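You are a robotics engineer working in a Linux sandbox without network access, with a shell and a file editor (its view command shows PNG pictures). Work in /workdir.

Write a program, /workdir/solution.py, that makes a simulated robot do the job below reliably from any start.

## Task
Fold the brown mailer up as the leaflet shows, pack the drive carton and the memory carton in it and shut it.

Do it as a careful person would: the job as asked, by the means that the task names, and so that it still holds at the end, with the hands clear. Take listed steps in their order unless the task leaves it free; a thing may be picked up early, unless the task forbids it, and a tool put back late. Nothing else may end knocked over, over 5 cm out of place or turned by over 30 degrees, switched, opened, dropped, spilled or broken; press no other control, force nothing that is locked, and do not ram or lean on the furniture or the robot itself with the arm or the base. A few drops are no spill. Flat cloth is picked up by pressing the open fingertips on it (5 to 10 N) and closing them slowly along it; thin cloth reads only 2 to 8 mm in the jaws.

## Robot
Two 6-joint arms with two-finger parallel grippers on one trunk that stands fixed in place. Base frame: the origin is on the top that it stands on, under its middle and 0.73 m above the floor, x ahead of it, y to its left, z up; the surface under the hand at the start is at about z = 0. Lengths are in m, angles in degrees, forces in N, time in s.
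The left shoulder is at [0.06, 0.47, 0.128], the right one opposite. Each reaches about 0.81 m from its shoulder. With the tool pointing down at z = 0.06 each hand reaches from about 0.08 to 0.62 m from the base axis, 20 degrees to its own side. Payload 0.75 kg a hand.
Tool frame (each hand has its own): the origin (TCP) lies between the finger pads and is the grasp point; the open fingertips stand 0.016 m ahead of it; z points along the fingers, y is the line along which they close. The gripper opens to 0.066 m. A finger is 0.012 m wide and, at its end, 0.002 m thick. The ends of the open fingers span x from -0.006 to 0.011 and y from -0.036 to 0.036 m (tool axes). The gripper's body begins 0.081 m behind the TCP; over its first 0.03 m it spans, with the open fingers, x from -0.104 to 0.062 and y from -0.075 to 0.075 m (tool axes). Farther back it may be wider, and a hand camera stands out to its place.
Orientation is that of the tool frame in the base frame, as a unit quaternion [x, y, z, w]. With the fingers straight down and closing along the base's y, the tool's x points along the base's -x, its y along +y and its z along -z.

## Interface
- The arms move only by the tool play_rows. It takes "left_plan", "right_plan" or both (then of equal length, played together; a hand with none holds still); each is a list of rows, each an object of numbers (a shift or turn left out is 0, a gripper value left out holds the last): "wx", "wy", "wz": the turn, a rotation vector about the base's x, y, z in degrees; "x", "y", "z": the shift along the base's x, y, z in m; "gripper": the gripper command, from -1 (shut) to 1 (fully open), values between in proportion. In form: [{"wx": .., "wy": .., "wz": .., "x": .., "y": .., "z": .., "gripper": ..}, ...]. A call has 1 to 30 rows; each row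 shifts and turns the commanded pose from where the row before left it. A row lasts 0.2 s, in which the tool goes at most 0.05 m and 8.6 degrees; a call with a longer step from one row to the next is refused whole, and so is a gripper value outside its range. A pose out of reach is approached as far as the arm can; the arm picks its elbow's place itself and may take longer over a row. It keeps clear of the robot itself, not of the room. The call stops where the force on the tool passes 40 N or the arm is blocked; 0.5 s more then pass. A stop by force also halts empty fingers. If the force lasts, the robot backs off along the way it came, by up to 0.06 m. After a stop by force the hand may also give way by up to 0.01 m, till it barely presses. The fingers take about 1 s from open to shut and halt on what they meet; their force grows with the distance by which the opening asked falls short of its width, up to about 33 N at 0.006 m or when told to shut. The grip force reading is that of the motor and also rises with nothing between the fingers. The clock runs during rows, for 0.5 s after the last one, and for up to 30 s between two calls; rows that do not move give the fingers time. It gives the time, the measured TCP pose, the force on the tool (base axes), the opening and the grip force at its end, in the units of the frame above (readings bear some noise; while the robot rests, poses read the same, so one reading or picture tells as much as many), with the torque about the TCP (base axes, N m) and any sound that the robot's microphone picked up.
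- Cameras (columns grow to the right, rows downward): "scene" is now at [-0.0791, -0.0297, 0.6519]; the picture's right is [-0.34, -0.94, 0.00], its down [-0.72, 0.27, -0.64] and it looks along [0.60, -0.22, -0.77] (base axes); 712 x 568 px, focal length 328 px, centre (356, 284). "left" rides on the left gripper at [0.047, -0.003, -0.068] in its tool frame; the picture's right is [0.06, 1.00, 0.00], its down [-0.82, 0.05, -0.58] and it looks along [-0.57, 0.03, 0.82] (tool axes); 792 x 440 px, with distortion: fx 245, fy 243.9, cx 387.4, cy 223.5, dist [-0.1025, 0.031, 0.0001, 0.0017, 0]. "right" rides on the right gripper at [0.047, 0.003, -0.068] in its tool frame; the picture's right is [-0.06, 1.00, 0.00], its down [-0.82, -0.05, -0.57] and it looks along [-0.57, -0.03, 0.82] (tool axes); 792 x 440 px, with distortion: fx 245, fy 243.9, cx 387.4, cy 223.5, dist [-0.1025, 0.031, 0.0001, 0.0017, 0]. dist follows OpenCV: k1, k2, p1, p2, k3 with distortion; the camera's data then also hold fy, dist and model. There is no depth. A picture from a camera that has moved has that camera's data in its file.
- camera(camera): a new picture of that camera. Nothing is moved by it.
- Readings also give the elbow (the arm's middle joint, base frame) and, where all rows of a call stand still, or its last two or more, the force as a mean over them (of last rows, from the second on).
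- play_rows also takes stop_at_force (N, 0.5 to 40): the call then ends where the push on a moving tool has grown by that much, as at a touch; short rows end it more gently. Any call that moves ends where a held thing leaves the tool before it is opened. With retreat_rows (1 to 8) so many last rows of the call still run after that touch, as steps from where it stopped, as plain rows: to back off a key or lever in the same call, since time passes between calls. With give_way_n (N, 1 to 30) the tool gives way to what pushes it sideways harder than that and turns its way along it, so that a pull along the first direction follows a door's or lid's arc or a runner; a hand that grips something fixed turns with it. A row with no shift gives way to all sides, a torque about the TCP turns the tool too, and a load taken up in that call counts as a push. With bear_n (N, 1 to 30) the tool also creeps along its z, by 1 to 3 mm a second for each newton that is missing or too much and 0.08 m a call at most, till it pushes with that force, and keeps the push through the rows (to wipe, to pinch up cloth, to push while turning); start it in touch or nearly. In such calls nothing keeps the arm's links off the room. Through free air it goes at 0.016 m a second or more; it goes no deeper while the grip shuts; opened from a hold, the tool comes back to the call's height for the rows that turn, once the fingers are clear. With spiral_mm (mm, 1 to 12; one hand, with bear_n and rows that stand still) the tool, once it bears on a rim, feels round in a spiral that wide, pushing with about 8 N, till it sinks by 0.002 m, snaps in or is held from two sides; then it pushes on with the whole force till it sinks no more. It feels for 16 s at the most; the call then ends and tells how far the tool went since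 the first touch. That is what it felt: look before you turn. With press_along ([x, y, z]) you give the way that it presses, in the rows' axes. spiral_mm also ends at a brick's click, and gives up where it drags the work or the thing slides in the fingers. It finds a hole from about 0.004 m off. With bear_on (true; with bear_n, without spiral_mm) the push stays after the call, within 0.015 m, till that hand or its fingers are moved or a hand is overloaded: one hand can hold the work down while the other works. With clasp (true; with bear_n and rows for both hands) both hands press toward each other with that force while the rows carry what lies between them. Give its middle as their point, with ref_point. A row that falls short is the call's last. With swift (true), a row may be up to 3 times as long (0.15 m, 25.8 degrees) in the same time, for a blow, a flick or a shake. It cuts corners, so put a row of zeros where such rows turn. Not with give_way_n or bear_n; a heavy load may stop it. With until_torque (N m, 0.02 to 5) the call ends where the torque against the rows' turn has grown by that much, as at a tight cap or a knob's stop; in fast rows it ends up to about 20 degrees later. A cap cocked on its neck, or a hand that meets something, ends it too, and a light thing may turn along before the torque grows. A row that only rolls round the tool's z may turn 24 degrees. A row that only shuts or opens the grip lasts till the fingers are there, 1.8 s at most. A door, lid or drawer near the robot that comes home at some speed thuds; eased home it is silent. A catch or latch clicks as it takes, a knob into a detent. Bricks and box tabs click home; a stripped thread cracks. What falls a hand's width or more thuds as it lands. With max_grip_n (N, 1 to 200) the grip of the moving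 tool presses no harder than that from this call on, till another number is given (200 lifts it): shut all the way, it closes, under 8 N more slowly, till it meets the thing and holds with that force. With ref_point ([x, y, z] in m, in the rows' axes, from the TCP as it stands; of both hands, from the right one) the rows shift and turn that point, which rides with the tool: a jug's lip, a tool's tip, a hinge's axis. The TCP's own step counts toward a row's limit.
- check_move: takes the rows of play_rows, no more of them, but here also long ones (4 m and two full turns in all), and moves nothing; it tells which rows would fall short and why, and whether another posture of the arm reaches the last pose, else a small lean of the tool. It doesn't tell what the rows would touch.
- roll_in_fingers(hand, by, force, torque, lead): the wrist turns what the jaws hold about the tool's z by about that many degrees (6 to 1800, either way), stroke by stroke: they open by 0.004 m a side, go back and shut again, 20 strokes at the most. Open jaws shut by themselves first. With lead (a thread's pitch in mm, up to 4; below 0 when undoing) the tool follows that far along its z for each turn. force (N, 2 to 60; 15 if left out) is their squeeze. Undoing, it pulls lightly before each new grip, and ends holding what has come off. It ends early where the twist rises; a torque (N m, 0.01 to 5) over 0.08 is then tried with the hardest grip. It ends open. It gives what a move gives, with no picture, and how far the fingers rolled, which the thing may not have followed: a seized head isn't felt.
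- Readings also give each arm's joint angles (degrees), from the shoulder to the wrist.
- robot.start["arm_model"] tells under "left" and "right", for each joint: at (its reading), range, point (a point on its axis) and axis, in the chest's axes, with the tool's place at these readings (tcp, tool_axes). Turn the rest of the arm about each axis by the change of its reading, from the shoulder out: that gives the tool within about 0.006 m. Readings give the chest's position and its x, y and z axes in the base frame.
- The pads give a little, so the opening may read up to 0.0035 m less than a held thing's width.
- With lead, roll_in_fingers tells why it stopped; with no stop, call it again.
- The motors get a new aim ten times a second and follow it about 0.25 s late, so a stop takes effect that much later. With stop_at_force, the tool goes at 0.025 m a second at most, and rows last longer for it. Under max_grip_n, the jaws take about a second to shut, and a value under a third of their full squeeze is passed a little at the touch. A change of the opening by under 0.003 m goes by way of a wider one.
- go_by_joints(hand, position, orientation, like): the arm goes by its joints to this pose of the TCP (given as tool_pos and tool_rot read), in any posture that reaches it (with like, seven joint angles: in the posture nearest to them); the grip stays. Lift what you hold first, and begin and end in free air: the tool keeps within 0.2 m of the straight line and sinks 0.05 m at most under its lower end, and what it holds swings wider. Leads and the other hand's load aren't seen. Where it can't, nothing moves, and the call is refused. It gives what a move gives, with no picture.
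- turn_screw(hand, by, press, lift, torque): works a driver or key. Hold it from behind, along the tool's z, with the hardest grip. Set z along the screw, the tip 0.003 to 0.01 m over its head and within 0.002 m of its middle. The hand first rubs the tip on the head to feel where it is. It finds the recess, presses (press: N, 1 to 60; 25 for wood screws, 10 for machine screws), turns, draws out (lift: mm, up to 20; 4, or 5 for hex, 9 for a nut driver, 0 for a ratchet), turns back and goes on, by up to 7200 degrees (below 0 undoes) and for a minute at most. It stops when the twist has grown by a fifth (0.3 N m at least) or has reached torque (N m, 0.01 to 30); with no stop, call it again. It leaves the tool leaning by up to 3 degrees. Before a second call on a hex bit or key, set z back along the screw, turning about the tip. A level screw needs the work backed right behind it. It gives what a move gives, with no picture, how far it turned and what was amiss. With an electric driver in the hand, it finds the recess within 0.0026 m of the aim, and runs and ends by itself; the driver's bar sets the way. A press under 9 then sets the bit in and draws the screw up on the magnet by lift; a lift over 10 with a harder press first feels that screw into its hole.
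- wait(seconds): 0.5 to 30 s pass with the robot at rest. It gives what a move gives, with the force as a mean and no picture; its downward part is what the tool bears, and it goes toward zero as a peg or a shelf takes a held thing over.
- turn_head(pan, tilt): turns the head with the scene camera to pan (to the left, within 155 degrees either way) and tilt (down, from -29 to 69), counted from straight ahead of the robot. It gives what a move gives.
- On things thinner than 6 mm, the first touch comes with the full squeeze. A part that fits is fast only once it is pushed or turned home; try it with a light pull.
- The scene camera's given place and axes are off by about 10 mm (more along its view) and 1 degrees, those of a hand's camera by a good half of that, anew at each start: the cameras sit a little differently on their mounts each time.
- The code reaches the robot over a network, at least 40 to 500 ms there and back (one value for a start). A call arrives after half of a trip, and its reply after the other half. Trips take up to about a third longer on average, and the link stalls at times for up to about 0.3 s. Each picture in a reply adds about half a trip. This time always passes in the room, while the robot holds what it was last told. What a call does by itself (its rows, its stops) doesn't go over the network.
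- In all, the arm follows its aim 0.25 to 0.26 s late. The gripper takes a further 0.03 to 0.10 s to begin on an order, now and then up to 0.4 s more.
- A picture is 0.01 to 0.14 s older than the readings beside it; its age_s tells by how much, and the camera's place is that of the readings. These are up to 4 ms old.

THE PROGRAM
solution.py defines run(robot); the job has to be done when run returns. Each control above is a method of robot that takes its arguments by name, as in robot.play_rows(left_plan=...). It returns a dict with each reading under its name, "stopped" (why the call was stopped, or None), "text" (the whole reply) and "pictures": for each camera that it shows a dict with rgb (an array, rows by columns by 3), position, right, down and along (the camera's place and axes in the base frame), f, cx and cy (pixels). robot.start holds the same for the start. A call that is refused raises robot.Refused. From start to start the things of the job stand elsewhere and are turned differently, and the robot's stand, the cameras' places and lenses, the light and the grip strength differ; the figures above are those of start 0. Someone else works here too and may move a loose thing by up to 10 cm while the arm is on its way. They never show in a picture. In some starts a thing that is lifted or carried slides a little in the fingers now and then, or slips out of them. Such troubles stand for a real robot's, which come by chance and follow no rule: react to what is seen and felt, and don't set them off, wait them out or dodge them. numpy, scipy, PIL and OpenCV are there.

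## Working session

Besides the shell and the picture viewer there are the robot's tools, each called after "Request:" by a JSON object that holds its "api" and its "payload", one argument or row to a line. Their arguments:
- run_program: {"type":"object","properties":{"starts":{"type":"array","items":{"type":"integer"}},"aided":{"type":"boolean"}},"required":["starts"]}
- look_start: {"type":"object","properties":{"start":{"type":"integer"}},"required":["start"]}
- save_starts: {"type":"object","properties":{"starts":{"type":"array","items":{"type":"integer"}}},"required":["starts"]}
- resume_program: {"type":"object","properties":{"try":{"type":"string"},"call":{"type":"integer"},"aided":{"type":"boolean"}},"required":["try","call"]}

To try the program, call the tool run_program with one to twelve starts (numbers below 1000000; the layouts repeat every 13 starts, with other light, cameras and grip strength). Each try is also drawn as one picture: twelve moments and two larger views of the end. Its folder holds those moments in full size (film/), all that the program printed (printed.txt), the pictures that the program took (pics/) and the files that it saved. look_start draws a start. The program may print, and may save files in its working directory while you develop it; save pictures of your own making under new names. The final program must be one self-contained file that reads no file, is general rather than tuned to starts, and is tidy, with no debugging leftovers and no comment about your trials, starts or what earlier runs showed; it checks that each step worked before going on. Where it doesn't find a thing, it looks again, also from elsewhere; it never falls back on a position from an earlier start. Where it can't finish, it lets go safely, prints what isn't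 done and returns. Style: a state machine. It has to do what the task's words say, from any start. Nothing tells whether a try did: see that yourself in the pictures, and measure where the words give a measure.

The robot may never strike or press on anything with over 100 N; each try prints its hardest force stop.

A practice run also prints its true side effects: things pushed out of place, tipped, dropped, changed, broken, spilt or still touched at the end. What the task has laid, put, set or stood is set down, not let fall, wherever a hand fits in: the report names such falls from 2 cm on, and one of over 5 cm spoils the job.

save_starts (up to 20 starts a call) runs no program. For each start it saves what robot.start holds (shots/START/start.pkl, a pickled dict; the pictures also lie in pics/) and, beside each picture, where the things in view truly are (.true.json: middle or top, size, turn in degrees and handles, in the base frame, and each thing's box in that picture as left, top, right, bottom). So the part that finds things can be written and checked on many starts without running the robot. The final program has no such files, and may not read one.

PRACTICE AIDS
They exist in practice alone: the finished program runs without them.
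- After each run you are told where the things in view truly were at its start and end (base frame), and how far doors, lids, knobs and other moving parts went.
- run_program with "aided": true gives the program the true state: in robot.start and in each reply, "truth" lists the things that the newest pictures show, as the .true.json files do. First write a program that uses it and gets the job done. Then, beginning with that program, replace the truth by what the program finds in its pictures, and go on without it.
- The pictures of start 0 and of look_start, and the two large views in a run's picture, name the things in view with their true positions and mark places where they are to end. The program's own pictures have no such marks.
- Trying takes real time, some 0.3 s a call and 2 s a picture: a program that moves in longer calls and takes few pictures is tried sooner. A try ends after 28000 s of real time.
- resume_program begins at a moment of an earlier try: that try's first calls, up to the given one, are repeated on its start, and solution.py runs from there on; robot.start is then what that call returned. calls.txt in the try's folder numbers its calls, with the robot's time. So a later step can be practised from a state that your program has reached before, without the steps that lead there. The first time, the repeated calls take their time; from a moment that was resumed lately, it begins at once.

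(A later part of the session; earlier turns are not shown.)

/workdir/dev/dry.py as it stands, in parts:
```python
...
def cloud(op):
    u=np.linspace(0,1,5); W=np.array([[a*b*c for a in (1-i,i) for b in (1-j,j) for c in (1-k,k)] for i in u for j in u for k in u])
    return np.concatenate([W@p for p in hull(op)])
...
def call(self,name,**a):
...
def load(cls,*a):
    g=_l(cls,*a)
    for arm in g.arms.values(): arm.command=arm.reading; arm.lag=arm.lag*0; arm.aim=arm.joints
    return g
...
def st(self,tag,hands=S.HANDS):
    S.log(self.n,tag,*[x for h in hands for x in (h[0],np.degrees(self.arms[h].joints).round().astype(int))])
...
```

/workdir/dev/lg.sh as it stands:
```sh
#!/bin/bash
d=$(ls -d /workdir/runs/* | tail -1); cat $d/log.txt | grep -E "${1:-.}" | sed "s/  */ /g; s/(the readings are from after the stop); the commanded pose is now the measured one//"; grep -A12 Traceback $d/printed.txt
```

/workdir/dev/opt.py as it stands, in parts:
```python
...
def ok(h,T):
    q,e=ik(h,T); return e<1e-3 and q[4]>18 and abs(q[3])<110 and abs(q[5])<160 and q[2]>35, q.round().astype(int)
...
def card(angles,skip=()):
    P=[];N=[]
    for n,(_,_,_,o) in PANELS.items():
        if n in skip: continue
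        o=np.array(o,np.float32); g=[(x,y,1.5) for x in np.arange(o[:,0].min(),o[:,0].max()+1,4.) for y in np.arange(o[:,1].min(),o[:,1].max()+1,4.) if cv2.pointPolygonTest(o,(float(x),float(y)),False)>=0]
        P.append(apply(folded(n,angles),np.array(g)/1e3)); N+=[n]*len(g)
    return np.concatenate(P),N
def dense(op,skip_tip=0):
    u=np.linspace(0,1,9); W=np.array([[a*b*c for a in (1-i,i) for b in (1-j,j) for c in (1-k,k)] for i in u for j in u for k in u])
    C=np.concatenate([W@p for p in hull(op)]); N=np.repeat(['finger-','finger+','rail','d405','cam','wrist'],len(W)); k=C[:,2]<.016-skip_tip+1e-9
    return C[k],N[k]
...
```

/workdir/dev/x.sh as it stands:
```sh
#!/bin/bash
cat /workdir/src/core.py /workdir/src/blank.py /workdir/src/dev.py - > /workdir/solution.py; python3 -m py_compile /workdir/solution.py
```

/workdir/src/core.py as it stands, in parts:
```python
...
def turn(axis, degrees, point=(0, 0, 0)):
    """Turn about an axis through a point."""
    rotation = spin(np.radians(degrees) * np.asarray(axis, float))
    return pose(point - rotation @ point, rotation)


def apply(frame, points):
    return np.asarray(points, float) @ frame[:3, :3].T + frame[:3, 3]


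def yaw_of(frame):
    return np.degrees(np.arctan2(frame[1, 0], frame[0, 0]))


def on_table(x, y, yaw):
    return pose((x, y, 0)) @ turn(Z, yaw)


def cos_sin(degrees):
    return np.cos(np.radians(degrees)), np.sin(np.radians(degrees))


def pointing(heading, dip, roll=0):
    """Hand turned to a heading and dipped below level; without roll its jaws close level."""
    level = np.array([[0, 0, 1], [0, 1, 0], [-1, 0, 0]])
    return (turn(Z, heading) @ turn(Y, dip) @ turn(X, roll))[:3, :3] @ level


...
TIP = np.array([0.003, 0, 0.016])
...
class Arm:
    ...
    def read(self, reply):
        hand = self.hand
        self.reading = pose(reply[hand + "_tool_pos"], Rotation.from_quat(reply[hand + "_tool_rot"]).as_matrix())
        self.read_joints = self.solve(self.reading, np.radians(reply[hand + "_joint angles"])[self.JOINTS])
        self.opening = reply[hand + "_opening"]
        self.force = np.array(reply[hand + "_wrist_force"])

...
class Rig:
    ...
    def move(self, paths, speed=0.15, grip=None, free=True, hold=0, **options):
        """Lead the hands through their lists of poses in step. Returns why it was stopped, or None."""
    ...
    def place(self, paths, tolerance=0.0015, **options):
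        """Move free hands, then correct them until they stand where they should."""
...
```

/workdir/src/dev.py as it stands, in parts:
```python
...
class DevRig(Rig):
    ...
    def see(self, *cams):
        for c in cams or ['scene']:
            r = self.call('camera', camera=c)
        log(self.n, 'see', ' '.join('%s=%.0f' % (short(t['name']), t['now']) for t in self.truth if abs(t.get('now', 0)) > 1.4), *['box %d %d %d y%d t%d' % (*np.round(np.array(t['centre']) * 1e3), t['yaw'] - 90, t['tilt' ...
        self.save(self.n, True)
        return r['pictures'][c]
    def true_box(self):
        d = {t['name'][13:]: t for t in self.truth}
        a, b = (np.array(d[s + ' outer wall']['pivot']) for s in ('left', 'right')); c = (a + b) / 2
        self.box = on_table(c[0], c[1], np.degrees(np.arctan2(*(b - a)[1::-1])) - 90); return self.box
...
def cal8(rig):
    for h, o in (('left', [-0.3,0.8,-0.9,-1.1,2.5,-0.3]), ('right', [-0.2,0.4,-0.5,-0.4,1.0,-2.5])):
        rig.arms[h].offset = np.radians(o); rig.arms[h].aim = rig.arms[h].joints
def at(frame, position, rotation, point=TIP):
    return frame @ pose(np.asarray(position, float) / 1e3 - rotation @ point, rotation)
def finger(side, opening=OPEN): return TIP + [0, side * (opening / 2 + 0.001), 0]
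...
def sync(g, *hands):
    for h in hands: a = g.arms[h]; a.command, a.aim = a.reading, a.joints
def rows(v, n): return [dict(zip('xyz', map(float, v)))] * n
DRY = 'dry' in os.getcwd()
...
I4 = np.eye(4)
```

View /workdir/start0/pics/000_scene.png

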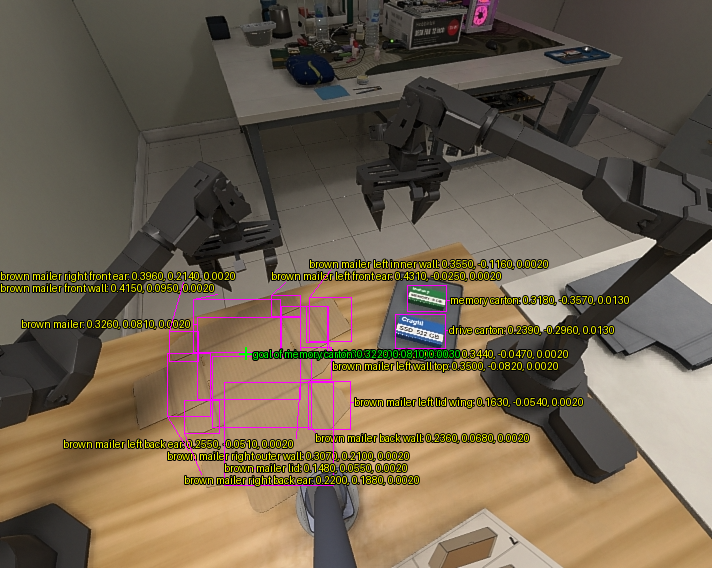

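```bash
cd /workdir; dev/x.sh <<'E'
def run(robot):
    g=DevRig.load(robot,25,95); B=g.true_box()
    V=lambda d: pointing(180,d,90); y=-40
    g.place({'right':[at(B,(88,y,70),V(90)),at(B,(88,y,45),V(90))]},grip={'right':.066}); g.move({'right':at(B,(88,y,7),V(90))},speed=.06)
    g.move({'right':at(B,(59,y,7),V(90))},speed=.025,grip={'right':0},free=False,hold=4); g.st('pinch'); g.see(); B=g.true_box()
    G=on_table(.31,0,20)
    g.move({'right':[at(G,(59,y,9),V(90))]},speed=.06,free=False,hold=2); g.box=G; g.st('moved'); g.see(); B=g.true_box()
    H=pointing(-60,50,30)
    g.place({'left':[at(B,(-92,60,90),H),at(B,(-92,10,20),H)]},grip={'left':0}); g.move({'left':at(B,(-92,15,-12),H)},speed=.04); g.st('hold'); g.see()
    def J(b,push=0):
        F=turn(-Y,b,(-.059,0,.0015)); p=apply(F,np.array([59-push,y,1.5])/1e3)*1e3; d=max(90,b)
        return at(B,p+7*np.array([cos_sin(d)[0],0,cos_sin(d)[1]]),V(d))
    for b0,b1,push in ((0,30,0),(30,60,0),(60,90,4)):
        g.move({'right':[J(b,push) for b in np.linspace(b0,b1,4)[1:]]},speed=.08,free=False); g.st('J%d'%b1); g.see()
    g.move({'right':J(98,10)},speed=.05,free=False); g.st('J98')
    g.move({'left':[at(B,(-100,15,15),H),at(B,(-110,170,70),H)]},speed=.08,free=False); g.st('left off'); g.see()
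    for b in (110,120,130):
        g.move({'right':J(b,11)},speed=.05,free=False); g.st('J%d'%b,['right']); g.see()
    g.call('wait',seconds=20)
    for b0,b1,push in ((130,90,8),(90,60,4),(60,30,0),(30,0,0)):
        g.move({'right':[J(b,push) for b in np.linspace(b0,b1,4)[1:]]},speed=.08,free=False); g.st('J%d'%b1,['right']); g.see()
E
python3 dev/dry.py v
```

```text
98 pinch l [ 57  -4 114   1  50  -1] r [ 59  31  84   0  64 -14]
99 moved l [ 57  -4 114   1  50  -1] r [ 55  48  54   0  78 -55]
101 WARN left body low 10
101 hold l [ 83  28 107 -64  29  66] r [ 55  48  54   0  78 -55]
102 J30 l [ 83  28 107 -64  29  66] r [ 56  42  54   0  85 -54]
103 J60 l [ 83  28 107 -64  29  66] r [ 59  32  63   0  85 -51]
104 J90 l [ 83  28 107 -64  29  66] r [ 63  22  77   0  81 -47]
105 WARN gap 14
105 J98 l [ 83  28 107 -64  29  66] r [ 68  16  88  -6  71 -41]
106 WARN gap 5
106 left off l [ 94  -5 135 -57  38  67] r [ 68  16  88  -6  71 -41]
107 J110 r [ 75   9 101 -19  60 -27]
108 J120 r [ 82   7 110 -33  54 -11]
109 J130 r [ 89   6 117 -50  52   9]
111 J90 r [ 63  22  77   0  81 -47]
112 J60 r [ 59  32  64   0  84 -51]
113 J30 r [ 56  42  54   0  85 -54]
114 J0 r [ 55  48  54   0  78 -55]
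```

```bash
cd /workdir; sed -i 's/at(B,(-100,15,15),H),at(B,(-110,170,70),H)/at(B,(-97,22,10),H),at(B,(-130,90,14),H),at(B,(-150,190,60),H)/' solution.py; python3 dev/dry.py
```

```text
101 WARN left body low 10
105 WARN gap 14
106 WARN gap 10
```

Request:
{"api": "resume_program", "payload": {
  "try": "runs/025_start8",
  "call": 95,
  "aided": true
}}

```text
start 8: the program ran to its end; ended at 174 s after 38 calls; force stops 0; side effects: mailer front is still touched; mailer flap is still touched; picture: runs/028_start8/film.png
truly, at the start (base frame, m): brown mailer middle [0.331, 0.002, 0.002], turned 82.0 degrees; drive carton middle [0.315, -0.391, 0.013], turned 81.0 degrees; brown mailer inside top [0.327, 0.003, 0.003], turned 82.0 degrees; memory carton middle [0.216, -0.375, 0.013], turned 81.0 degrees; order tray middle [0.266, -0.383, 0.006], turned 81.0 degrees; brown mailer right inner wall middle [0.357, 0.2, 0.002], turned to 0.0 degrees (shut 90.0, open 0.0); brown mailer left inner wall middle [0.304, -0.195, 0.002], turned to 0.0 degrees (shut 90.0, open 0.0); brown mailer left wall top middle [0.309, -0.161, 0.002], turned to 0.0 degrees (shut 90.0, open 0.0); brown mailer right wall top middle [0.353, 0.166, 0.002], turned to 0.0 degrees (shut 90.0, open 0.0); brown mailer left outer wall middle [0.313, -0.127, 0.002], turned to -0.0 degrees (shut 90.0, open 0.0); brown mailer right outer wall middle [0.348, 0.131, 0.002], turned to -0.0 degrees (shut 90.0, open 0.0); brown mailer left front ear middle [0.403, -0.13, 0.002], turned to -0.0 degrees (shut 90.0, open 0.0); brown mailer right front ear middle [0.435, 0.11, 0.002], turned to -0.0 degrees (shut 90.0, open 0.0); brown mailer right back ear middle [0.259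, 0.134, 0.002], turned to 0.0 degrees (shut 90.0, open 0.0); brown mailer left back ear middle [0.226, -0.106, 0.002], turned to 0.0 degrees (shut 90.0, open 0.0)
truly, at the end (base frame, m): brown mailer middle [0.315, 0.002, 0.002], turned 108.0 degrees; drive carton middle [0.315, -0.391, 0.013], turned 81.0 degrees; brown mailer inside top [0.311, 0.001, 0.003], turned 108.0 degrees; memory carton middle [0.216, -0.375, 0.013], turned 81.0 degrees; brown mailer front wall middle [0.373, 0.021, 0.033], turned to 87.7 degrees (shut 90.0, open 0.0); brown mailer left front ear middle [0.41, -0.095, 0.032], turned to 0.0 degrees (shut 90.0, open 0.0); brown mailer right lid wing middle [0.111, 0.053, 0.018], turned to 1.1 degrees (shut 90.0, open 0.0); brown mailer left outer wall middle [0.355, -0.121, 0.002], turned to 0.5 degrees (shut 90.0, open 0.0); brown mailer right back ear middle [0.194, 0.091, 0.007], turned to 1.1 degrees (shut 90.0, open 0.0); brown mailer left wall top middle [0.365, -0.155, 0.002], turned to -0.1 degrees (shut 90.0, open 0.0); brown mailer back wall middle [0.229, -0.025, 0.007], turned to 9.1 degrees (shut 90.0, open 0.0); brown mailer right front ear middle [0.336, 0.136, 0.032], turned to 0.1 degrees (shut 90.0, open 0.0); brown mailer left back ear middle [0.268, -0.14, 0.006], turned to 0.3 degrees (shut 90.0, open 0.0); brown mailer right inner wall middle [0.255, 0.192, 0.002], turned to -1.0 degrees (shut 90.0, open 0.0); brown mailer left inner wall middle [0.376, -0.187, 0.002], turned to -0.1 degrees (shut 90.0, open 0.0); brown mailer right wall top middle [0.265, 0.159, 0.003], turned to -0.9 degrees (shut 90.0, open 0.0)
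truly, parts that move: brown mailer right inner wall turns from 90 (shut) to 0 (open) degrees: 0 at the start, -1.2 to 0 on the way, -1 at the end; brown mailer left inner wall turns from 90 (shut) to 0 (open) degrees: 0 at the start, -0.1 to 0 on the way, -0.1 at the end; brown mailer left wall top turns from 90 (shut) to 0 (open) degrees: 0 at the start, -0.1 to 0 on the way, -0.1 at the end; brown mailer right wall top turns from 90 (shut) to 0 (open) degrees: 0 at the start, -1.8 to 0 on the way, -0.9 at the end; brown mailer left outer wall turns from 90 (shut) to 0 (open) degrees: -0 at the start, -1 to 0.5 on the way, 0.5 at the end; brown mailer right outer wall turns from 90 (shut) to 0 (open) degrees: -0 at the start, -1.6 to 1.1 on the way, 1 at the end; brown mailer left front ear turns from 90 (shut) to 0 (open) degrees: -0 at the start, -0 to -0 on the way, 0 at the end; brown mailer right front ear turns from 90 (shut) to 0 (open) degrees: -0 at the start, -0 to 0.1 on the way, 0.1 at the end
```

```bash
cd /workdir; dev/lg.sh; dev/m.py - 4 0.6 s:100,100,560,520
```

```text
99 pinch L [-29.5 148.8 125.2] e [-3.7 -0.8 5.2] F [ 8 -6 -3] o0.1 R [ 65. -34.3 13.9] e [6. 5.7 6.9] F [ 9 18 7] o2.1
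100 see F=90 box 263 -2 2 y-18 t0
101 moved L [ 13.7 149.5 125.2] e [-3.4 2. 5.2] F [ 2 -9 -2] o0.1 R [ 62.1 -42.3 13.6] e [ 3.1 -2.3 4.6] F [-25 -16 1] o2.1
102 see F=88 box 314 2 2 y18 t0
108 hold L [-91.8 10.3 9.2] e [ 0.2 -4.7 21.2] F [ 2 12 16] o0.1 R [ 60.4 -42.4 13.7] e [ 4.5 -3. 4.7] F [-14 -10 4] o2.1
109 see F=88 box 315 1 2 y19 t0
110 J30 L [-93.9 9.6 9.2] e [-1.9 -5.4 21.2] F [ 0 7 16] o0.1 R [ 49.6 -46.4 55.6] e [ 6.4 -6.4 -11.9] F [29 18 0] o2.1
111 see B=20 F=68 box 310 -4 23 y18 t21
112 J60 L [-94.4 9.5 9.4] e [-2.4 -5.5 21.4] F [ 0 5 16] o0.1 R [ 12.8 -46.7 105.3] e [12.8 -6.7 -5.4] F [28 16 5] o2.1
113 see B=50 F=41 box 293 -10 47 y17 t50
114 J90 L [-95.2 9.4 9.2] e [-3.2 -5.6 21.2] F [-1 6 15] o0.1 R [-41.2 -44.8 130.1] e [17.8 -4.8 7.6] F [20 6 13] o2.1
115 see B=79 F=14 box 266 -18 60 y17 t79
116 J98 L [-96.1 9.4 9.2] e [-4.1 -5.6 21.2] F [-2 7 17] o0.1 R [-50.8 -44.7 130.7] e [24.2 -4.7 15.3] F [23 5 14] o2.1
117 left off L [-151.7 191. 66.6] e [-1.7 1. 6.6] F [ -4 -11 -5] o0.1 R [-69.8 -29.9 127.4] e [ 5.2 10.1 12.1] F [4 3 5] o2.0
118 see F=40 B=54 box 218 -19 64 y18 t59
119 J110 R [-91.7 -27.9 115.1] e [ 6.3 12.1 6.4] F [11 15 4] o2.0
120 see F=52 B=56 box 196 -25 53 y18 t57
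121 J120 R [-111.9 -22.2 110.6] e [ 4.1 17.8 10.4] F [ 9 15 5] o2.0
122 see F=64 B=55 box 176 -26 51 y18 t56
123 J130 R [-127.2 -21.3 99.7] e [ 5.1 18.7 10.8] F [ 6 5 11] o2.0
124 see l.top=-2 F=81 l.S=-2 B=47 box 157 -32 46 y18 t47
126 J90 R [-54.5 -32.5 119.7] e [4.5 7.5 1.2] F [-15 -15 -6] o1.8
127 see F=41 l.top=-2 l.S=-2 B=44 box 223 -21 62 y18 t49
128 J60 R [ 2.6 -36.1 107.2] e [ 4.6 3.9 -0. ] F [-20 -17 -8] o1.8
129 see F=43 l.top=-2 l.S=-2 B=43 box 276 -6 52 y18 t46
130 J30 R [ 46.8 -39.3 68.5] e [3.6 0.7 1. ] F [-24 -16 -3] o1.8
131 see F=62 l.top=-2 B=33 box 307 2 30 y18 t26
132 J0 R [ 60.6 -42.5 13.6] e [ 1.6 -2.5 5.1] F [12 10 18] o1.8
133 see F=88 B=9 box 315 2 2 y18 t0
(1104, 1008)
```

View /workdir/pics/a.png

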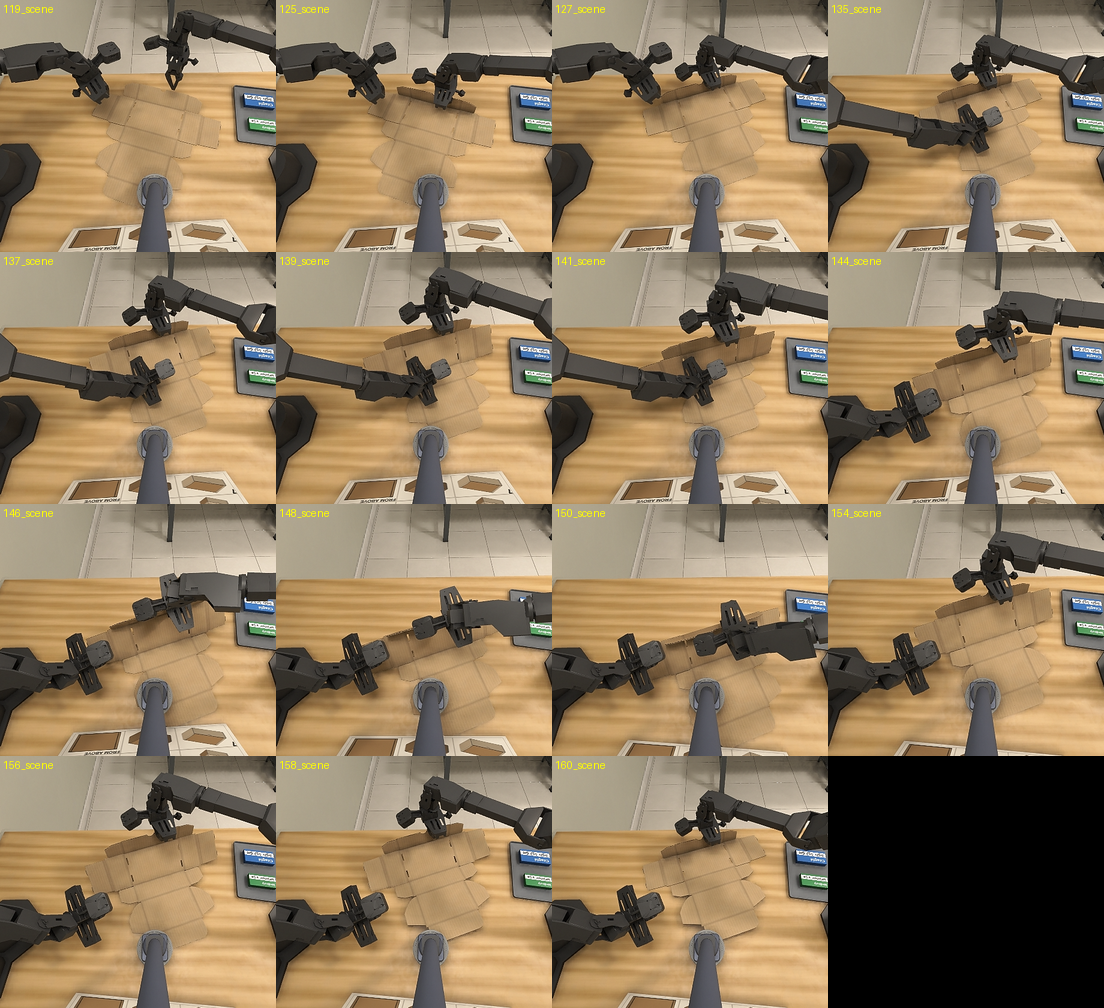

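```bash
cd /workdir; cat > /tmp/a.py <<'E'
exec(open('/workdir/dev/opt.py').read())
import json,glob
for i in range(13):
    t=json.load(open(glob.glob('/workdir/shots/%d/pics/*scene.true.json'%i)[0]))
    t=t if isinstance(t,list) else t.get('things',t)
    d=[x for x in t if x['name']=='order tray'][0]
    F=on_table(*d['centre'][:2],d['yaw']); s=np.array(d['size'])/2
    print(i,np.round(d['centre'][:2],3).tolist(),round(d['yaw']),[(int(p[0]*1e3),int(p[1]*1e3)) for p in apply(F,[(a*s[0],b*s[1],0) for a in (1,-1) for b in (1,-1)])])
E
python3 /tmp/a.py
cat > /tmp/b.py <<'E'
exec(open('/workdir/dev/opt.py').read())
for B in (on_table(.31,-.02,25),on_table(.33,0,0),on_table(.30,0.02,-25)):
  for b in (120,):
    y=-45
    F=turn(-Y,b,(-.059,0,.0015)); p=apply(F,np.array([59+10,y,1.5])/1e3)*1e3
    for rr in (90,-90):
        TR=at(B,p,pointing(180,b,rr)); print('B',B[:2,3],round(yaw_of(B)),'rr',rr,ok('right',TR),'post',np.hypot(*apply(TR,cloud(0))[:,:2].T).min())
        P,N=card({'front':0,'back':b},skip=('back','lid','flap',('wing',1),('wing',-1),('back ear',1),('back ear',-1)))
        P=apply(B@F,P); tc=cKDTree(P); tr=cKDTree(apply(TR,cloud(0))); C0=dense(0)[0]; out=[]
        for ty in (40,80):
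          for hd,d,r in itertools.product(range(-90,1,15),range(20,61,10),range(-90,91,30)):
            T=at(B,(-114,ty,3),pointing(hd,d,r)); C=apply(T,cloud(0)); lo=C[250:,2].min()
            if lo<.012: continue
            g1=tc.query(C)[0].min(); g2=tr.query(C)[0].min(); po=np.hypot(*C[:,:2].T).min()-.03
            out.append((min(g1,g2,po),g1,g2,po,lo,ty,hd,d,r,T))
        out.sort(key=lambda x:-x[0]); k=0
        for o in out:
            good,q=ok('left',o[-1])
            if good:
                print('   card %.0f hand %.0f post %.0f low %.0f'%tuple(np.array(o[1:5])*1e3),o[5:9],q); k+=1
                if k>3: break
E
python3 /tmp/b.py
```

```text
B [ 0.3 -0. ] 25 rr 90 (np.True_, array([ 79,  -2, 118, -32,  50, -18])) post 0.08543617569607267
   card 6 hand 20 post 47 low 22 (40, 0, 50, 90) [ 89  54  54 -36  92  30]
   card 6 hand 25 post 7 low 22 (80, 0, 50, 90) [ 91  45  70 -35  86  36]
   card 6 hand 25 post 14 low 22 (40, 0, 50, -90) [  90   52   56  -36   90 -149]
   card 9 hand 4 post 5 low 39 (80, 0, 60, 0) [ 88  40  75 -28  79 122]
B [ 0.3 -0. ] 25 rr -90 (np.False_, array([ 79,  -3, 119, -32,  50, 162])) post 0.16024134849156035
   card 6 hand 25 post 47 low 22 (40, 0, 50, 90) [ 89  54  54 -36  92  30]
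   card 6 hand 25 post 7 low 22 (80, 0, 50, 90) [ 91  45  70 -35  86  36]
   card 6 hand 30 post 14 low 22 (40, 0, 50, -90) [  90   52   56  -36   90 -149]
   card 9 hand 6 post 8 low 42 (80, 0, 60, 90) [ 88  41  74 -28  79  32]
B [0.3 0. ] 0 rr 90 (np.True_, array([ 85,  17,  92, -32,  71,   5])) post 0.03931726465207323
   card 14 hand 16 post 70 low 23 (80, -30, 50, 60) [ 84  15 126 -70  34  53]
   card 11 hand 33 post 101 low 25 (80, -30, 50, -30) [ 83  15 126 -70  33 143]
   card 9 hand 9 post 67 low 25 (40, -30, 50, -30) [ 84  20 117 -65  35 136]
   card 9 hand 11 post 55 low 23 (40, -45, 50, 60) [ 80  17 123 -75  23  42]
B [0.3 0. ] 0 rr -90 (np.False_, array([  85,   16,   93,  -32,   71, -174])) post 0.040814792658069046
   card 14 hand 16 post 70 low 23 (80, -30, 50, 60) [ 84  15 126 -70  34  53]
   card 11 hand 53 post 101 low 25 (80, -30, 50, -30) [ 83  15 126 -70  33 143]
   card 9 hand 37 post 67 low 25 (40, -30, 50, -30) [ 84  20 117 -65  35 136]
   card 9 hand 31 post 37 low 39 (80, 0, 60, 0) [ 83  21 109 -39  52 107]
B [0.3 0. ] -25 rr 90 (np.True_, array([ 89,  44,  47, -28, 101,  21])) post 0.06795545251221806
   card 6 hand 25 post 73 low 22 (80, 0, 50, 90) [ 81   9 136 -75  33  31]
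   card 6 hand 20 post 37 low 22 (40, 0, 50, 90) [ 85  13 129 -69  37  27]
   card 9 hand 4 post 137 low 39 (80, 0, 60, 0) [ 75   7 132 -50  30  91]
   card 4 hand 4 post 98 low 42 (80, -15, 60, 90) [ 72   5 136 -50  20 -14]
B [0.3 0. ] -25 rr -90 (np.True_, array([  89,   42,   51,  -28,  100, -158])) post 0.045025230978299746
   card 9 hand 31 post 137 low 39 (80, 0, 60, 0) [ 75   7 132 -50  30  91]
   card 6 hand 25 post 73 low 22 (80, 0, 50, 90) [ 81   9 136 -75  33  31]
   card 6 hand 25 post 37 low 22 (40, 0, 50, 90) [ 85  13 129 -69  37  27]
   card 9 hand 6 post 81 low 42 (80, 0, 60, 90) [ 76   8 131 -50  31   3]Traceback (most recent call last):
  File "/tmp/a.py", line 6, in <module>
    d=[x for x in t if x['name']=='order tray'][0]
      ~~~~~~~~~~~~~~~~~~~~~~~~~~~~~~~~~~~~~~~~~^^^
IndexError: list index out of range
```

```bash
cd /workdir; python3 - <<'E'
import json,glob,numpy as np
for i in range(13):
    d=None
    for f in glob.glob('/workdir/shots/%d/pics/*.true.json'%i):
        t=json.load(open(f)); t=t if isinstance(t,list) else t.get('things',t)
        for x in t:
            if x['name']=='order tray': d=x
    if d is None: print(i,'none'); continue
    c,s=np.cos(np.radians(d['yaw'])),np.sin(np.radians(d['yaw'])); h=np.array(d['size'])/2
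    print(i,np.round(d['centre'][:2],3).tolist(),round(d['yaw']),[(int(1e3*(d['centre'][0]+a*h[0]*c-b*h[1]*s)),int(1e3*(d['centre'][1]+a*h[0]*s+b*h[1]*c))) for a in (1,-1) for b in (1,-1)])
E
```

```text
0 none
1 [0.266, -0.33] -134 [(293, -474), (120, -307), (411, -352), (238, -185)]
2 none
3 [0.25, -0.392] 27 [(271, -246), (380, -460), (119, -323), (228, -537)]
4 [0.258, -0.345] -154 [(234, -490), (128, -274), (387, -415), (281, -199)]
5 [0.3, -0.429] 166 [(188, -524), (246, -292), (353, -565), (411, -333)]
6 [0.238, -0.36] 0 [(323, -240), (323, -480), (152, -240), (152, -480)]
7 [0.271, -0.398] -138 [(288, -544), (127, -365), (414, -430), (253, -251)]
8 [0.266, -0.383] 81 [(160, -280), (397, -317), (134, -448), (371, -485)]
9 [0.257, -0.34] 156 [(130, -415), (228, -195), (285, -484), (383, -264)]
10 none
11 [0.255, -0.328] -150 [(241, -474), (121, -266), (388, -389), (268, -181)]
12 none
```

```bash
cd /workdir; for r in 023 025; do echo "--- $r"; sed -n '/^def run/,$p' runs/${r}_start8/solution.py; done; head -30 runs/025_start8/log.txt | sed 's/  */ /g'; head -12 runs/023_start8/calls.txt | cut -c1-200
```

```text
--- 023
def run(robot):
    g=DevRig.load(robot,22,'a'); B=g.box; y=-50
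    RL=pointing(-30,55,30); lo=finger(-1); RR=pointing(180,72,90)
    g.move({'left':at(B,(0,75,60),pointing(-40,70)),'right':at(B,(40,-130,80),pointing(90,80))},grip={'right':.066})
    g.place({'left':[at(B,(-25,30,40),pointing(-30,65)),at(B,(-25,y,25),RL)],'right':[at(B,(130,y,60),RR,lo),at(B,(130,y,12),RR,lo)]})
    g.move({'left':at(B,(-25,y+5,-14),RL),'right':at(B,(131,y,-3),RR,lo)},speed=.04); g.st('land'); g.see('right'); g.save('a')
    def P(a,r,dy=0): c,s=cos_sin(a); return at(B,(59+r*c,y+dy,r*s),RR,lo)
    def st(): log('tip',apply(np.linalg.inv(g.true_box())@g.arms['right'].tool,lo)*1e3,g.arms['right'].force@B[:3,:3],[t['now'] for t in g.truth if t['name'].endswith('front wall')])
    g.move({'right':[at(B,(100,y+3,-3),RR,lo)]},speed=.05,free=False); g.see('right','scene'); st()
    for a in (4,9,14,19,24,29,35):
        g.move({'right':P(a,43,3)},speed=.03,free=False); g.see('right','scene'); st()
--- 025
def run(robot):
    g=DevRig.load(robot,23,'a'); g.see(); B=g.true_box(); y=-45; lo=finger(-1); RR=pointing(180,72,90); arm=g.arms['right']
    g.move({'right':[at(B,(110,y+3,-3),RR,lo)]},speed=.05,free=False)
    r=g.call('play_rows',right_plan=[{'z':0.}]*4+rows(B[:3,:3]@[-.0003,0,.002],12)+rows(B[:3,:3]@[-.0008,0,.002],8),bear_n=18,press_along=list(B[:3,:3]@[-.98,0,-.2])); log(r['text'][-400:]); g.st('rod'); g.see()
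    sync(g,'right'); g.move({'right':[at(B,(135,y,35),RR,lo)]},speed=.05,free=False); g.st('off'); g.see()
    g.place({'right':at(B,(131,y,12),RR,lo)}); g.move({'right':at(B,(131,y,-1),RR,lo)},speed=.04)
    g.move({'right':[at(B,(105,y+2,0),RR,lo),at(B,(75,y+3,12),RR,lo),at(B,(45,y+3,15),RR,lo)]},speed=.05,free=False); g.st('scoop'); g.see()
    g.move({'right':[at(B,(120,y,20),RR,lo),at(B,(130,y,80),RR,lo)]},speed=.08,free=False); g.see()
    g.move({'left':at(B,(-25,y,40),pointing(-30,55,30))},speed=.05,free=False); g.move({'left':at(B,(-25,150,120),pointing(-40,70))}); g.see(); B=g.true_box()
    V=lambda d: pointing(180,d,90); y=-30
    g.place({'right':[at(B,(80,y,80),V(90)),at(B,(80,y,15),V(90))]}); g.move({'right':at(B,(80,y,-2),V(90))},speed=.04); g.st('straddle')
    g.move({'right':at(B,(59,y,-2),V(90))},speed=.025,grip={'right':0},free=False,hold=4); g.st('shut'); g.see(); 
    for top,dwell in ((90,0),(90,20),(110,0),(135,0),(135,20)):
        log('---',top,dwell)
        g.move({'right':at(B,(59,y,-2),V(top))},speed=.1,free=False); g.st('fold',['right']); g.see()
        if dwell: g.call('wait',seconds=dwell)
        g.move({'right':at(B,(59,y,-2),V(90))},speed=.1,free=False)
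        g.move({'right':at(B,(80,y,3),V(90))},speed=.025,grip={'right':.066},free=False,hold=2); g.see(); g.call('wait',seconds=10); g.see()
        g.move({'right':at(B,(80,y,-2),V(90))},speed=.04,free=False); g.move({'right':at(B,(59,y,-2),V(90))},speed=.025,grip={'right':0},free=False,hold=4)
77 see box 257 -7 2 y-17 t0
26.3, -3.0, 4.0]
right_ft_torque: [0.16, -0.64, -0.11]
right_opening: 0.066
right_grasp_force: 0.1
right_joint angles: [51.1, 30.7, 0.0, 79.1, 15.2, 74.4, -21.5]
right_elbow: [0.189, -0.3102, 0.3536]
right joints allow a turn about the tool's z of: [190.0, -150.0]
chest position: [-0.0, -0.0, 0.1279]
chest axes: [[1.0, 0.0, 0.0002], [0.0, 1.0, 0.0], [-0.0002, 0.0, 1.0]]
head pan, tilt: [0.1, 59.9]
79 rod L [-30.9 -51.3 8.8] e [ -0.8 -10.7 22.8] F [-9 1 21] o0.1 R [ 74.5 -47.8 44. ] e [-3.2 -5.8 36.5] F [26 5 4] o66.0
80 see F=34 box 252 -9 2 y-18 t0
81 off L [-30.8 -51.3 8.8] e [ -0.7 -10.6 22.8] F [-8 2 19] o0.1 R [ 63.5 -34.2 54.2] e [-39.2 10.8 8.7] F [ -9 -22 -3] o65.9
82 see F=13 box 252 -9 2 y-18 t0
89 scoop L [-30.4 -51.4 8.8] e [ -0.3 -10.8 22.8] F [-8 3 19] o0.1 R [ 29.5 -36.9 25.2] e [16.9 5.1 -0.3] F [17 21 -2] o65.9
90 see F=71 box 252 -9 2 y-18 t0
92 see F=34 box 252 -9 2 y-18 t0
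95 see F=34 box 256 -6 2 y-17 t0
101 straddle L [-29.9 148.5 125. ] e [-4.1 -1. 5. ] F [ 7 -7 -2] o0.1 R [ 80.1 -29.8 2.9] e [0.1 0.2 4.9] F [ 5 9 16] o65.9
102 shut L [-30.1 148.8 125. ] e [-4.2 -0.8 5. ] F [ 6 -6 -3] o0.1 R [ 62. -26.8 3.1] e [3. 3.2 5.1] F [ 8 20 5] o0.0
103 see F=2 B=-2 box 243 -3 4 y-15 t2
--- 90 0
104 fold R [ 61.7 -27. 3.1] e [2.7 3. 5.1] F [ 8 19 5] o0.0
105 see F=2 B=-2 box 243 -3 4 y-15 t2
108 see F=8 box 285 -19 3 y-13 t1
110 see F=8 box 286 -19 3 y-13 t1
--- 90 20
113 fold R [ 63. -25.8 3.7] e [4. 4.2 5.7] F [ 7 16 5] o0.1
114 see F=5 box 249 -5 2 y-13 t0
1 1.4 s turn_head
2 4.3 s play_rows
3 6.6 s play_rows
4 7.4 s play_rows
5 8.3 s play_rows
6 9.2 s play_rows
7 10.1 s play_rows
8 11.6 s play_rows
9 13.3 s play_rows
10 14.8 s play_rows
11 15.0 s camera
12 15.9 s play_rows
```

```bash
cd /workdir; cat > /tmp/b.py <<'E'
exec(open('/workdir/dev/opt.py').read())
for B in (on_table(.33,.06,0),on_table(.32,.07,-12)):
  for b in (122,):
   for y in (0,25):
    F=turn(-Y,b,(-.059,0,.0015)); p=apply(F,np.array([59+10,y,1.5])/1e3)*1e3
    for rr in (-90,):
        TR=at(B,p,pointing(180,b,rr)); print('B',B[:2,3]*1e3,round(yaw_of(B)),'y',y,ok('left',TR),ok('left',at(B,(88,y,7),pointing(180,90,rr))),'post',np.hypot(*apply(TR,cloud(0))[:,:2].T).min())
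        P,N=card({'front':0,'back':b},skip=('back','lid','flap',('wing',1),('wing',-1),('back ear',1),('back ear',-1)))
        P=apply(B@F,P); tc=cKDTree(P); tr=cKDTree(apply(TR,cloud(0))); out=[]
        for ty in (-30,-55,-80):
          for hd,d,r in itertools.product(range(0,91,15),range(30,61,10),range(-90,91,30)):
            T=at(B,(-114,ty,3),pointing(hd,d,r)); C=apply(T,cloud(0)); lo=C[250:,2].min()
            if lo<.015: continue
            g1=tc.query(C)[0].min(); g2=tr.query(C)[0].min(); po=np.hypot(*C[:,:2].T).min()-.03
            out.append((min(g1,g2/2,po/2),g1,g2,po,lo,ty,hd,d,r,T))
        out.sort(key=lambda x:-x[0]); k=0
        for o in out:
            good,q=ok('right',o[-1])
            if good:
                print('   card %.0f hand %.0f post %.0f low %.0f'%tuple(np.array(o[1:5])*1e3),o[5:9],q); k+=1
                if k>3: break
E
python3 /tmp/b.py
```

```text
B [330.  60.] 0 y 0 (np.True_, array([ 86,  15,  96, -34,  70,   8])) (np.True_, array([ 49,  45,  59,   0,  76, -41])) post 0.035007481489128627
   card 4 hand 8 post 91 low 25 (-80, 45, 50, 30) [ 80  19 118 -71  23 128]
   card 7 hand 11 post 7 low 22 (-80, 15, 50, -90) [ 87  28 104 -54  49  19]
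   card 4 hand 10 post 10 low 23 (-80, 15, 50, 0) [ 87  27 104 -54  49 109]
   card 4 hand 6 post 32 low 22 (-80, 30, 50, -90) [ 85  23 112 -62  37  14]
B [330.  60.] 0 y 25 (np.True_, array([ 86,  11, 103, -35,  68,   9])) (np.True_, array([ 47,  41,  67,   0,  72, -43])) post 0.054318723845573576
   card 13 hand 14 post 49 low 25 (-80, 30, 50, 30) [ 84  23 112 -62  36 133]
   card 5 hand 13 post 57 low 23 (-80, 45, 50, -60) [ 81  20 118 -71  24  38]
   card 4 hand 18 post 32 low 22 (-80, 30, 50, -90) [ 85  23 112 -62  37  14]
   card 4 hand 33 post 91 low 25 (-80, 45, 50, 30) [ 80  19 118 -71  23 128]
B [320.  70.] -12 y 0 (np.True_, array([ 86,   5, 111, -36,  60,   1])) (np.True_, array([ 51,  45,  59,   0,  76, -51])) post 0.07244003823322222
   card 4 hand 8 post 16 low 25 (-80, 45, 50, 30) [ 87  26 105 -58  38 129]
   card 5 hand 6 post 12 low 23 (-80, 45, 50, -60) [ 88  27 105 -58  38  39]
   card 11 hand 4 post 18 low 22 (-55, 0, 50, -90) [ 90  49  64 -40  80  23]
   card 2 hand 15 post 16 low 23 (-80, 45, 50, 60) [ 87  26 106 -59  38 159]
B [320.  70.] -12 y 25 (np.True_, array([ 85,   0, 116, -36,  59,   1])) (np.True_, array([ 49,  42,  66,   0,  73, -53])) post 0.07888385636417103
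   card 11 hand 14 post 18 low 22 (-55, 0, 50, -90) [ 90  49  64 -40  80  23]
   card 7 hand 14 post 15 low 23 (-55, 0, 50, 0) [ 90  48  65 -40  80 113]
   card 11 hand 17 post 12 low 22 (-55, 0, 50, 90) [  90   47   66  -40   79 -156]
   card 5 hand 13 post 12 low 23 (-80, 45, 50, -60) [ 88  27 105 -58  38  39]
```

```bash
cd /workdir; cat > src/stage.py <<'E'

def drag_to(g, x, y, yaw):
    g.see(); B = g.true_box()
    def both(B, z): return {'left': at(B, (0, 75, z), pointing(-80 - yaw_of(B) * .7, 66)), 'right': at(B, (0, -75, z), pointing(80 - yaw_of(B) * .7, 66))}
    for i in range(4):
        d = np.array([x - B[0, 3], y - B[1, 3], yaw - yaw_of(B)])
        if np.all(np.abs(d) < [.015, .015, 7]): break
        G = on_table(*(np.array([B[0, 3], B[1, 3], yaw_of(B)]) + 1.3 * d))
        g.place(both(B, 25), tolerance=.004, grip={'left': 0, 'right': 0}); g.move(both(B, -2), speed=.04); g.move(both(G, -2), speed=.05, free=False); g.move(both(G, 25), speed=.05, free=False); g.see()
        if DRY: g.box = on_table(x, y, yaw)
        B = g.true_box()
    return B

V = lambda d: pointing(180, d, -90)
def front_up(g):
    B = g.true_box(); y = 10; RH = pointing(30, 55, -30); lo = finger(1); RL = pointing(180, 72, -90)
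    g.move({'right': at(B, (0, -95, 60), pointing(40, 70)), 'left': at(B, (40, 130, 80), pointing(-90, 80))}, grip={'left': .066, 'right': 0})
    g.place({'right': [at(B, (-25, -50, 40), pointing(30, 65)), at(B, (-25, y, 25), RH)], 'left': [at(B, (130, y, 60), RL, lo), at(B, (130, y, 12), RL, lo)]})
    g.move({'right': at(B, (-25, y - 5, -14), RH), 'left': at(B, (131, y, -3), RL, lo)}, speed=.04); g.st('land')
    g.move({'left': [at(B, (110, y - 3, -3), RL, lo)]}, speed=.05, free=False)
    g.call('play_rows', left_plan=[{'z': 0.}] * 4 + rows(B[:3, :3] @ [-.0003, 0, .002], 12) + rows(B[:3, :3] @ [-.0008, 0, .002], 8), bear_n=18, press_along=list(B[:3, :3] @ [-.98, 0, -.2])); g.st('rod'); g.see()
    sync(g, 'left'); g.move({'left': [at(B, (135, y, 35), RL, lo)]}, speed=.05, free=False); g.st('off'); g.see()
    g.place({'left': at(B, (131, y, 12), RL, lo)}); g.move({'left': at(B, (131, y, -1), RL, lo)}, speed=.04)
    g.move({'left': [at(B, (105, y - 2, 0), RL, lo), at(B, (75, y - 3, 12), RL, lo), at(B, (45, y - 3, 15), RL, lo)]}, speed=.05, free=False); g.st('scoop'); g.see()
    g.move({'left': [at(B, (120, y, 20), RL, lo), at(B, (130, y, 80), RL, lo)]}, speed=.08, free=False)
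    g.move({'right': at(B, (-25, y, 40), RH)}, speed=.05, free=False); g.move({'right': at(B, (-40, -150, 120), pointing(40, 70))}); g.see()

def grab_front(g, y=40):
    B = g.true_box()
    g.place({'left': [at(B, (88, y, 80), V(90)), at(B, (88, y, 45), V(90))]}, grip={'left': .066}); g.move({'left': at(B, (88, y, 3), V(90))}, speed=.06)
    g.move({'left': at(B, (57, y, 3), V(90))}, speed=.025, grip={'left': 0}, free=False, hold=4); g.st('pinch'); g.see(); B = g.true_box()
    return np.linalg.inv(B) @ g.arms['left'].tool

def back_up(g):
    held = grab_front(g); G = on_table(.335, .065, -3)
    g.move({'left': G @ held}, speed=.06, free=False, hold=2)
    if DRY: g.box = G
    g.see(); B = g.true_box(); g.st('moved')
    H = pointing(30, 50, 30)
    g.place({'right': [at(B, (-114, -130, 90), H), at(B, (-114, -80, 20), H)]}, grip={'right': 0}); g.move({'right': at(B, (-112, -82, -12), H)}, speed=.04); g.st('hold'); g.see()
    _, y, h = apply(np.linalg.inv(B) @ g.arms['left'].tool, TIP) * 1e3
    def J(b, push=0, lean=None):
        F = turn(-Y, b, (-.059, 0, .0015)); p = apply(F, np.array([59 - push, y, 1.5]) / 1e3) * 1e3; d = lean or max(90, b)
        return at(B, p + h * np.array([cos_sin(d)[0], 0, cos_sin(d)[1]]), V(d))
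    for b0, b1, push, lean in ((0, 50, 0, 90), (50, 100, 6, 95), (100, 115, 12, 105), (115, 125, 12, 112)):
        g.move({'left': [J(b, push, lean) for b in np.linspace(b0, b1, 4)[1:]]}, speed=.08, free=False); g.st('J%d' % b1); g.see()
    g.move({'right': [at(B, (-118, -84, 10), H), at(B, (-170, -140, 20), H), at(B, (-150, -230, 90), H)]}, speed=.08, free=False); g.st('right off'); g.see()
    for b in (135, 145):
        g.move({'left': J(b, 14, b - 15)}, speed=.05, free=False); g.st('J%d' % b, ['left']); g.see()
    g.call('wait', seconds=20); g.see()
    for b0, b1, push in ((145, 90, 6), (90, 45, 4), (45, 0, 0)):
        g.move({'left': [J(b, push) for b in np.linspace(b0, b1, 4)[1:]]}, speed=.08, free=False); g.st('J%d' % b1, ['left']); g.see()
E
sed -i 's#src/dev.py -#src/dev.py /workdir/src/stage.py -#' dev/x.sh
dev/x.sh <<'E'
def run(robot):
    g=DevRig(robot); cal8(g); g.call('turn_head',pan=0,tilt=60)
    if DRY: g.box=on_table(.331,.002,-7.7)
    g.move({'left':at(I4,(280,200,200),pointing(-60,80)),'right':at(I4,(280,-200,200),pointing(60,80))})
    drag_to(g,.255,.06,15); front_up(g); back_up(g)
E
python3 dev/dry.py v
```

```text
3 WARN gap 3
4 WARN gap 3
5 WARN gap 1
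6 WARN gap 6
7 WARN gap 6
8 WARN gap 3
9 land l [ 46  37  76  16  76 -35] r [ 79  33  95 -42  29  37]
11 rod l [ 49  32  77  16  79 -30] r [ 79  33  95 -42  29  37]
12 off l [ 45  35  73  16  82 -33] r [ 79  33  95 -42  29  37]
15 WARN gap 4
15 scoop l [ 55  30  86  18  72 -27] r [ 79  33  95 -42  29  37]
16 WARN gap 12
21 pinch l [ 56  24  98   0  58 -19] r [ 64   2 108  -4  50  11]
22 moved l [ 48  36  77   0  67 -45] r [ 64   2 108  -4  50  11]
24 WARN right body low 10
24 hold l [ 48  36  77   0  67 -45] r [ 85  27 109 -62  38 136]
25 J50 l [ 51  25  78   0  77 -42] r [ 85  27 109 -62  38 136]
26 J100 l [ 64  11  95  -5  72 -28] r [ 85  27 109 -62  38 136]
27 J115 l [ 72   8 104 -16  64 -15] r [ 85  27 109 -62  38 136]
28 J125 l [ 78   7 109 -24  61  -4] r [ 85  27 109 -62  38 136]
29 WARN gap 20
29 right off l [ 78   7 109 -24  61  -4] r [ 92 -10 136 -52  48 129]
30 J135 l [ 84   8 113 -35  60   9]
31 J145 l [ 91  11 117 -47  61  25]
33 J90 l [ 59  15  89   0  76 -34]
34 J45 l [ 51  26  78   0  76 -42]
35 J0 l [ 48  36  77   0  67 -45]
```

```bash
cd /workdir; sed -i 's/(0, 75, z), pointing(-80 - yaw_of(B) \* .7, 66))/(0, 84, z), pointing(-80 - yaw_of(B) * .7, 62))/; s/(0, -75, z), pointing(80 - yaw_of(B) \* .7, 66))/(0, -84, z), pointing(80 - yaw_of(B) * .7, 62))/' src/stage.py solution.py; python3 dev/dry.py
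```

```text
5 WARN left pitch 9
6 WARN left pitch 11
8 WARN gap 3
15 WARN gap 4
16 WARN gap 12
24 WARN right body low 10
29 WARN gap 20
```

Request:
{"api": "run_program", "payload": {
  "starts": [8],
  "aided": true
}}

```text
start 8: the program ran to its end; ended at 112 s after 68 calls; force stops 1, the hardest at 44 N; side effects: none; picture: runs/029_start8/film.png
truly, at the start (base frame, m): brown mailer middle [0.331, 0.002, 0.002], turned 82.0 degrees; drive carton middle [0.315, -0.391, 0.013], turned 81.0 degrees; brown mailer inside top [0.327, 0.003, 0.003], turned 82.0 degrees; memory carton middle [0.216, -0.375, 0.013], turned 81.0 degrees; order tray middle [0.266, -0.383, 0.006], turned 81.0 degrees; brown mailer right inner wall middle [0.357, 0.2, 0.002], turned to 0.0 degrees (shut 90.0, open 0.0); brown mailer left inner wall middle [0.304, -0.195, 0.002], turned to 0.0 degrees (shut 90.0, open 0.0); brown mailer left wall top middle [0.309, -0.161, 0.002], turned to 0.0 degrees (shut 90.0, open 0.0); brown mailer right wall top middle [0.353, 0.166, 0.002], turned to 0.0 degrees (shut 90.0, open 0.0); brown mailer left outer wall middle [0.313, -0.127, 0.002], turned to -0.0 degrees (shut 90.0, open 0.0); brown mailer right outer wall middle [0.348, 0.131, 0.002], turned to -0.0 degrees (shut 90.0, open 0.0); brown mailer left front ear middle [0.403, -0.13, 0.002], turned to -0.0 degrees (shut 90.0, open 0.0); brown mailer right front ear middle [0.435, 0.11, 0.002], turned to -0.0 degrees (shut 90.0, open 0.0); brown mailer right back ear middle [0.259, 0.134, 0.002], turned to 0.0 degrees (shut 90.0, open 0.0); brown mailer left back ear middle [0.226, -0.106, 0.002], turned to 0.0 degrees (shut 90.0, open 0.0)
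truly, at the end (base frame, m): brown mailer middle [0.23, 0.054, 0.002], turned 101.0 degrees; drive carton middle [0.315, -0.391, 0.013], turned 81.0 degrees; brown mailer inside top [0.226, 0.053, 0.003], turned 101.0 degrees; memory carton middle [0.216, -0.375, 0.013], turned 81.0 degrees; brown mailer front wall middle [0.318, 0.071, 0.002], turned to 0.0 degrees (shut 90.0, open 0.0); brown mailer right front ear middle [0.294, 0.19, 0.002], turned to 0.2 degrees (shut 90.0, open 0.0); brown mailer left front ear middle [0.341, -0.048, 0.002], turned to 0.3 degrees (shut 90.0, open 0.0); brown mailer right outer wall middle [0.205, 0.182, 0.002], turned to 0.2 degrees (shut 90.0, open 0.0); brown mailer left outer wall middle [0.255, -0.074, 0.002], turned to 0.0 degrees (shut 90.0, open 0.0); brown mailer back wall middle [0.141, 0.037, 0.002], turned to -0.1 degrees (shut 90.0, open 0.0); brown mailer left lid wing middle [0.074, -0.089, 0.002], turned to 0.7 degrees (shut 90.0, open 0.0); brown mailer left back ear middle [0.166, -0.082, 0.002], turned to 0.7 degrees (shut 90.0, open 0.0); brown mailer right wall top middle [0.198, 0.216, 0.002], turned to -0.0 degrees (shut 90.0, open 0.0); brown mailer left wall top middle [0.261, -0.108, 0.002], turned to 0.0 degrees (shut 90.0, open 0.0); brown mailer left inner wall middle [0.268, -0.141, 0.002], turned to 0.0 degrees (shut 90.0, open 0.0); brown mailer right back ear middle [0.119, 0.156, 0.002], turned to 0.3 degrees (shut 90.0, open 0.0)
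truly, parts that move: brown mailer right inner wall turns from 90 (shut) to 0 (open) degrees: 0 at the start, 0 to 0 on the way, 0 at the end; brown mailer left inner wall turns from 90 (shut) to 0 (open) degrees: 0 at the start, 0 to 0 on the way, 0 at the end; brown mailer left wall top turns from 90 (shut) to 0 (open) degrees: 0 at the start, 0 to 0 on the way, 0 at the end; brown mailer right wall top turns from 90 (shut) to 0 (open) degrees: 0 at the start, -0.1 to 0 on the way, -0 at the end; brown mailer left outer wall turns from 90 (shut) to 0 (open) degrees: -0 at the start, -0 to 0.8 on the way, 0 at the end; brown mailer right outer wall turns from 90 (shut) to 0 (open) degrees: -0 at the start, -0 to 0.2 on the way, 0.2 at the end; brown mailer left front ear turns from 90 (shut) to 0 (open) degrees: -0 at the start, -0 to 0.3 on the way, 0.3 at the end; brown mailer right front ear turns from 90 (shut) to 0 (open) degrees: -0 at the start, -0 to 0.2 on the way, 0.2 at the end
```

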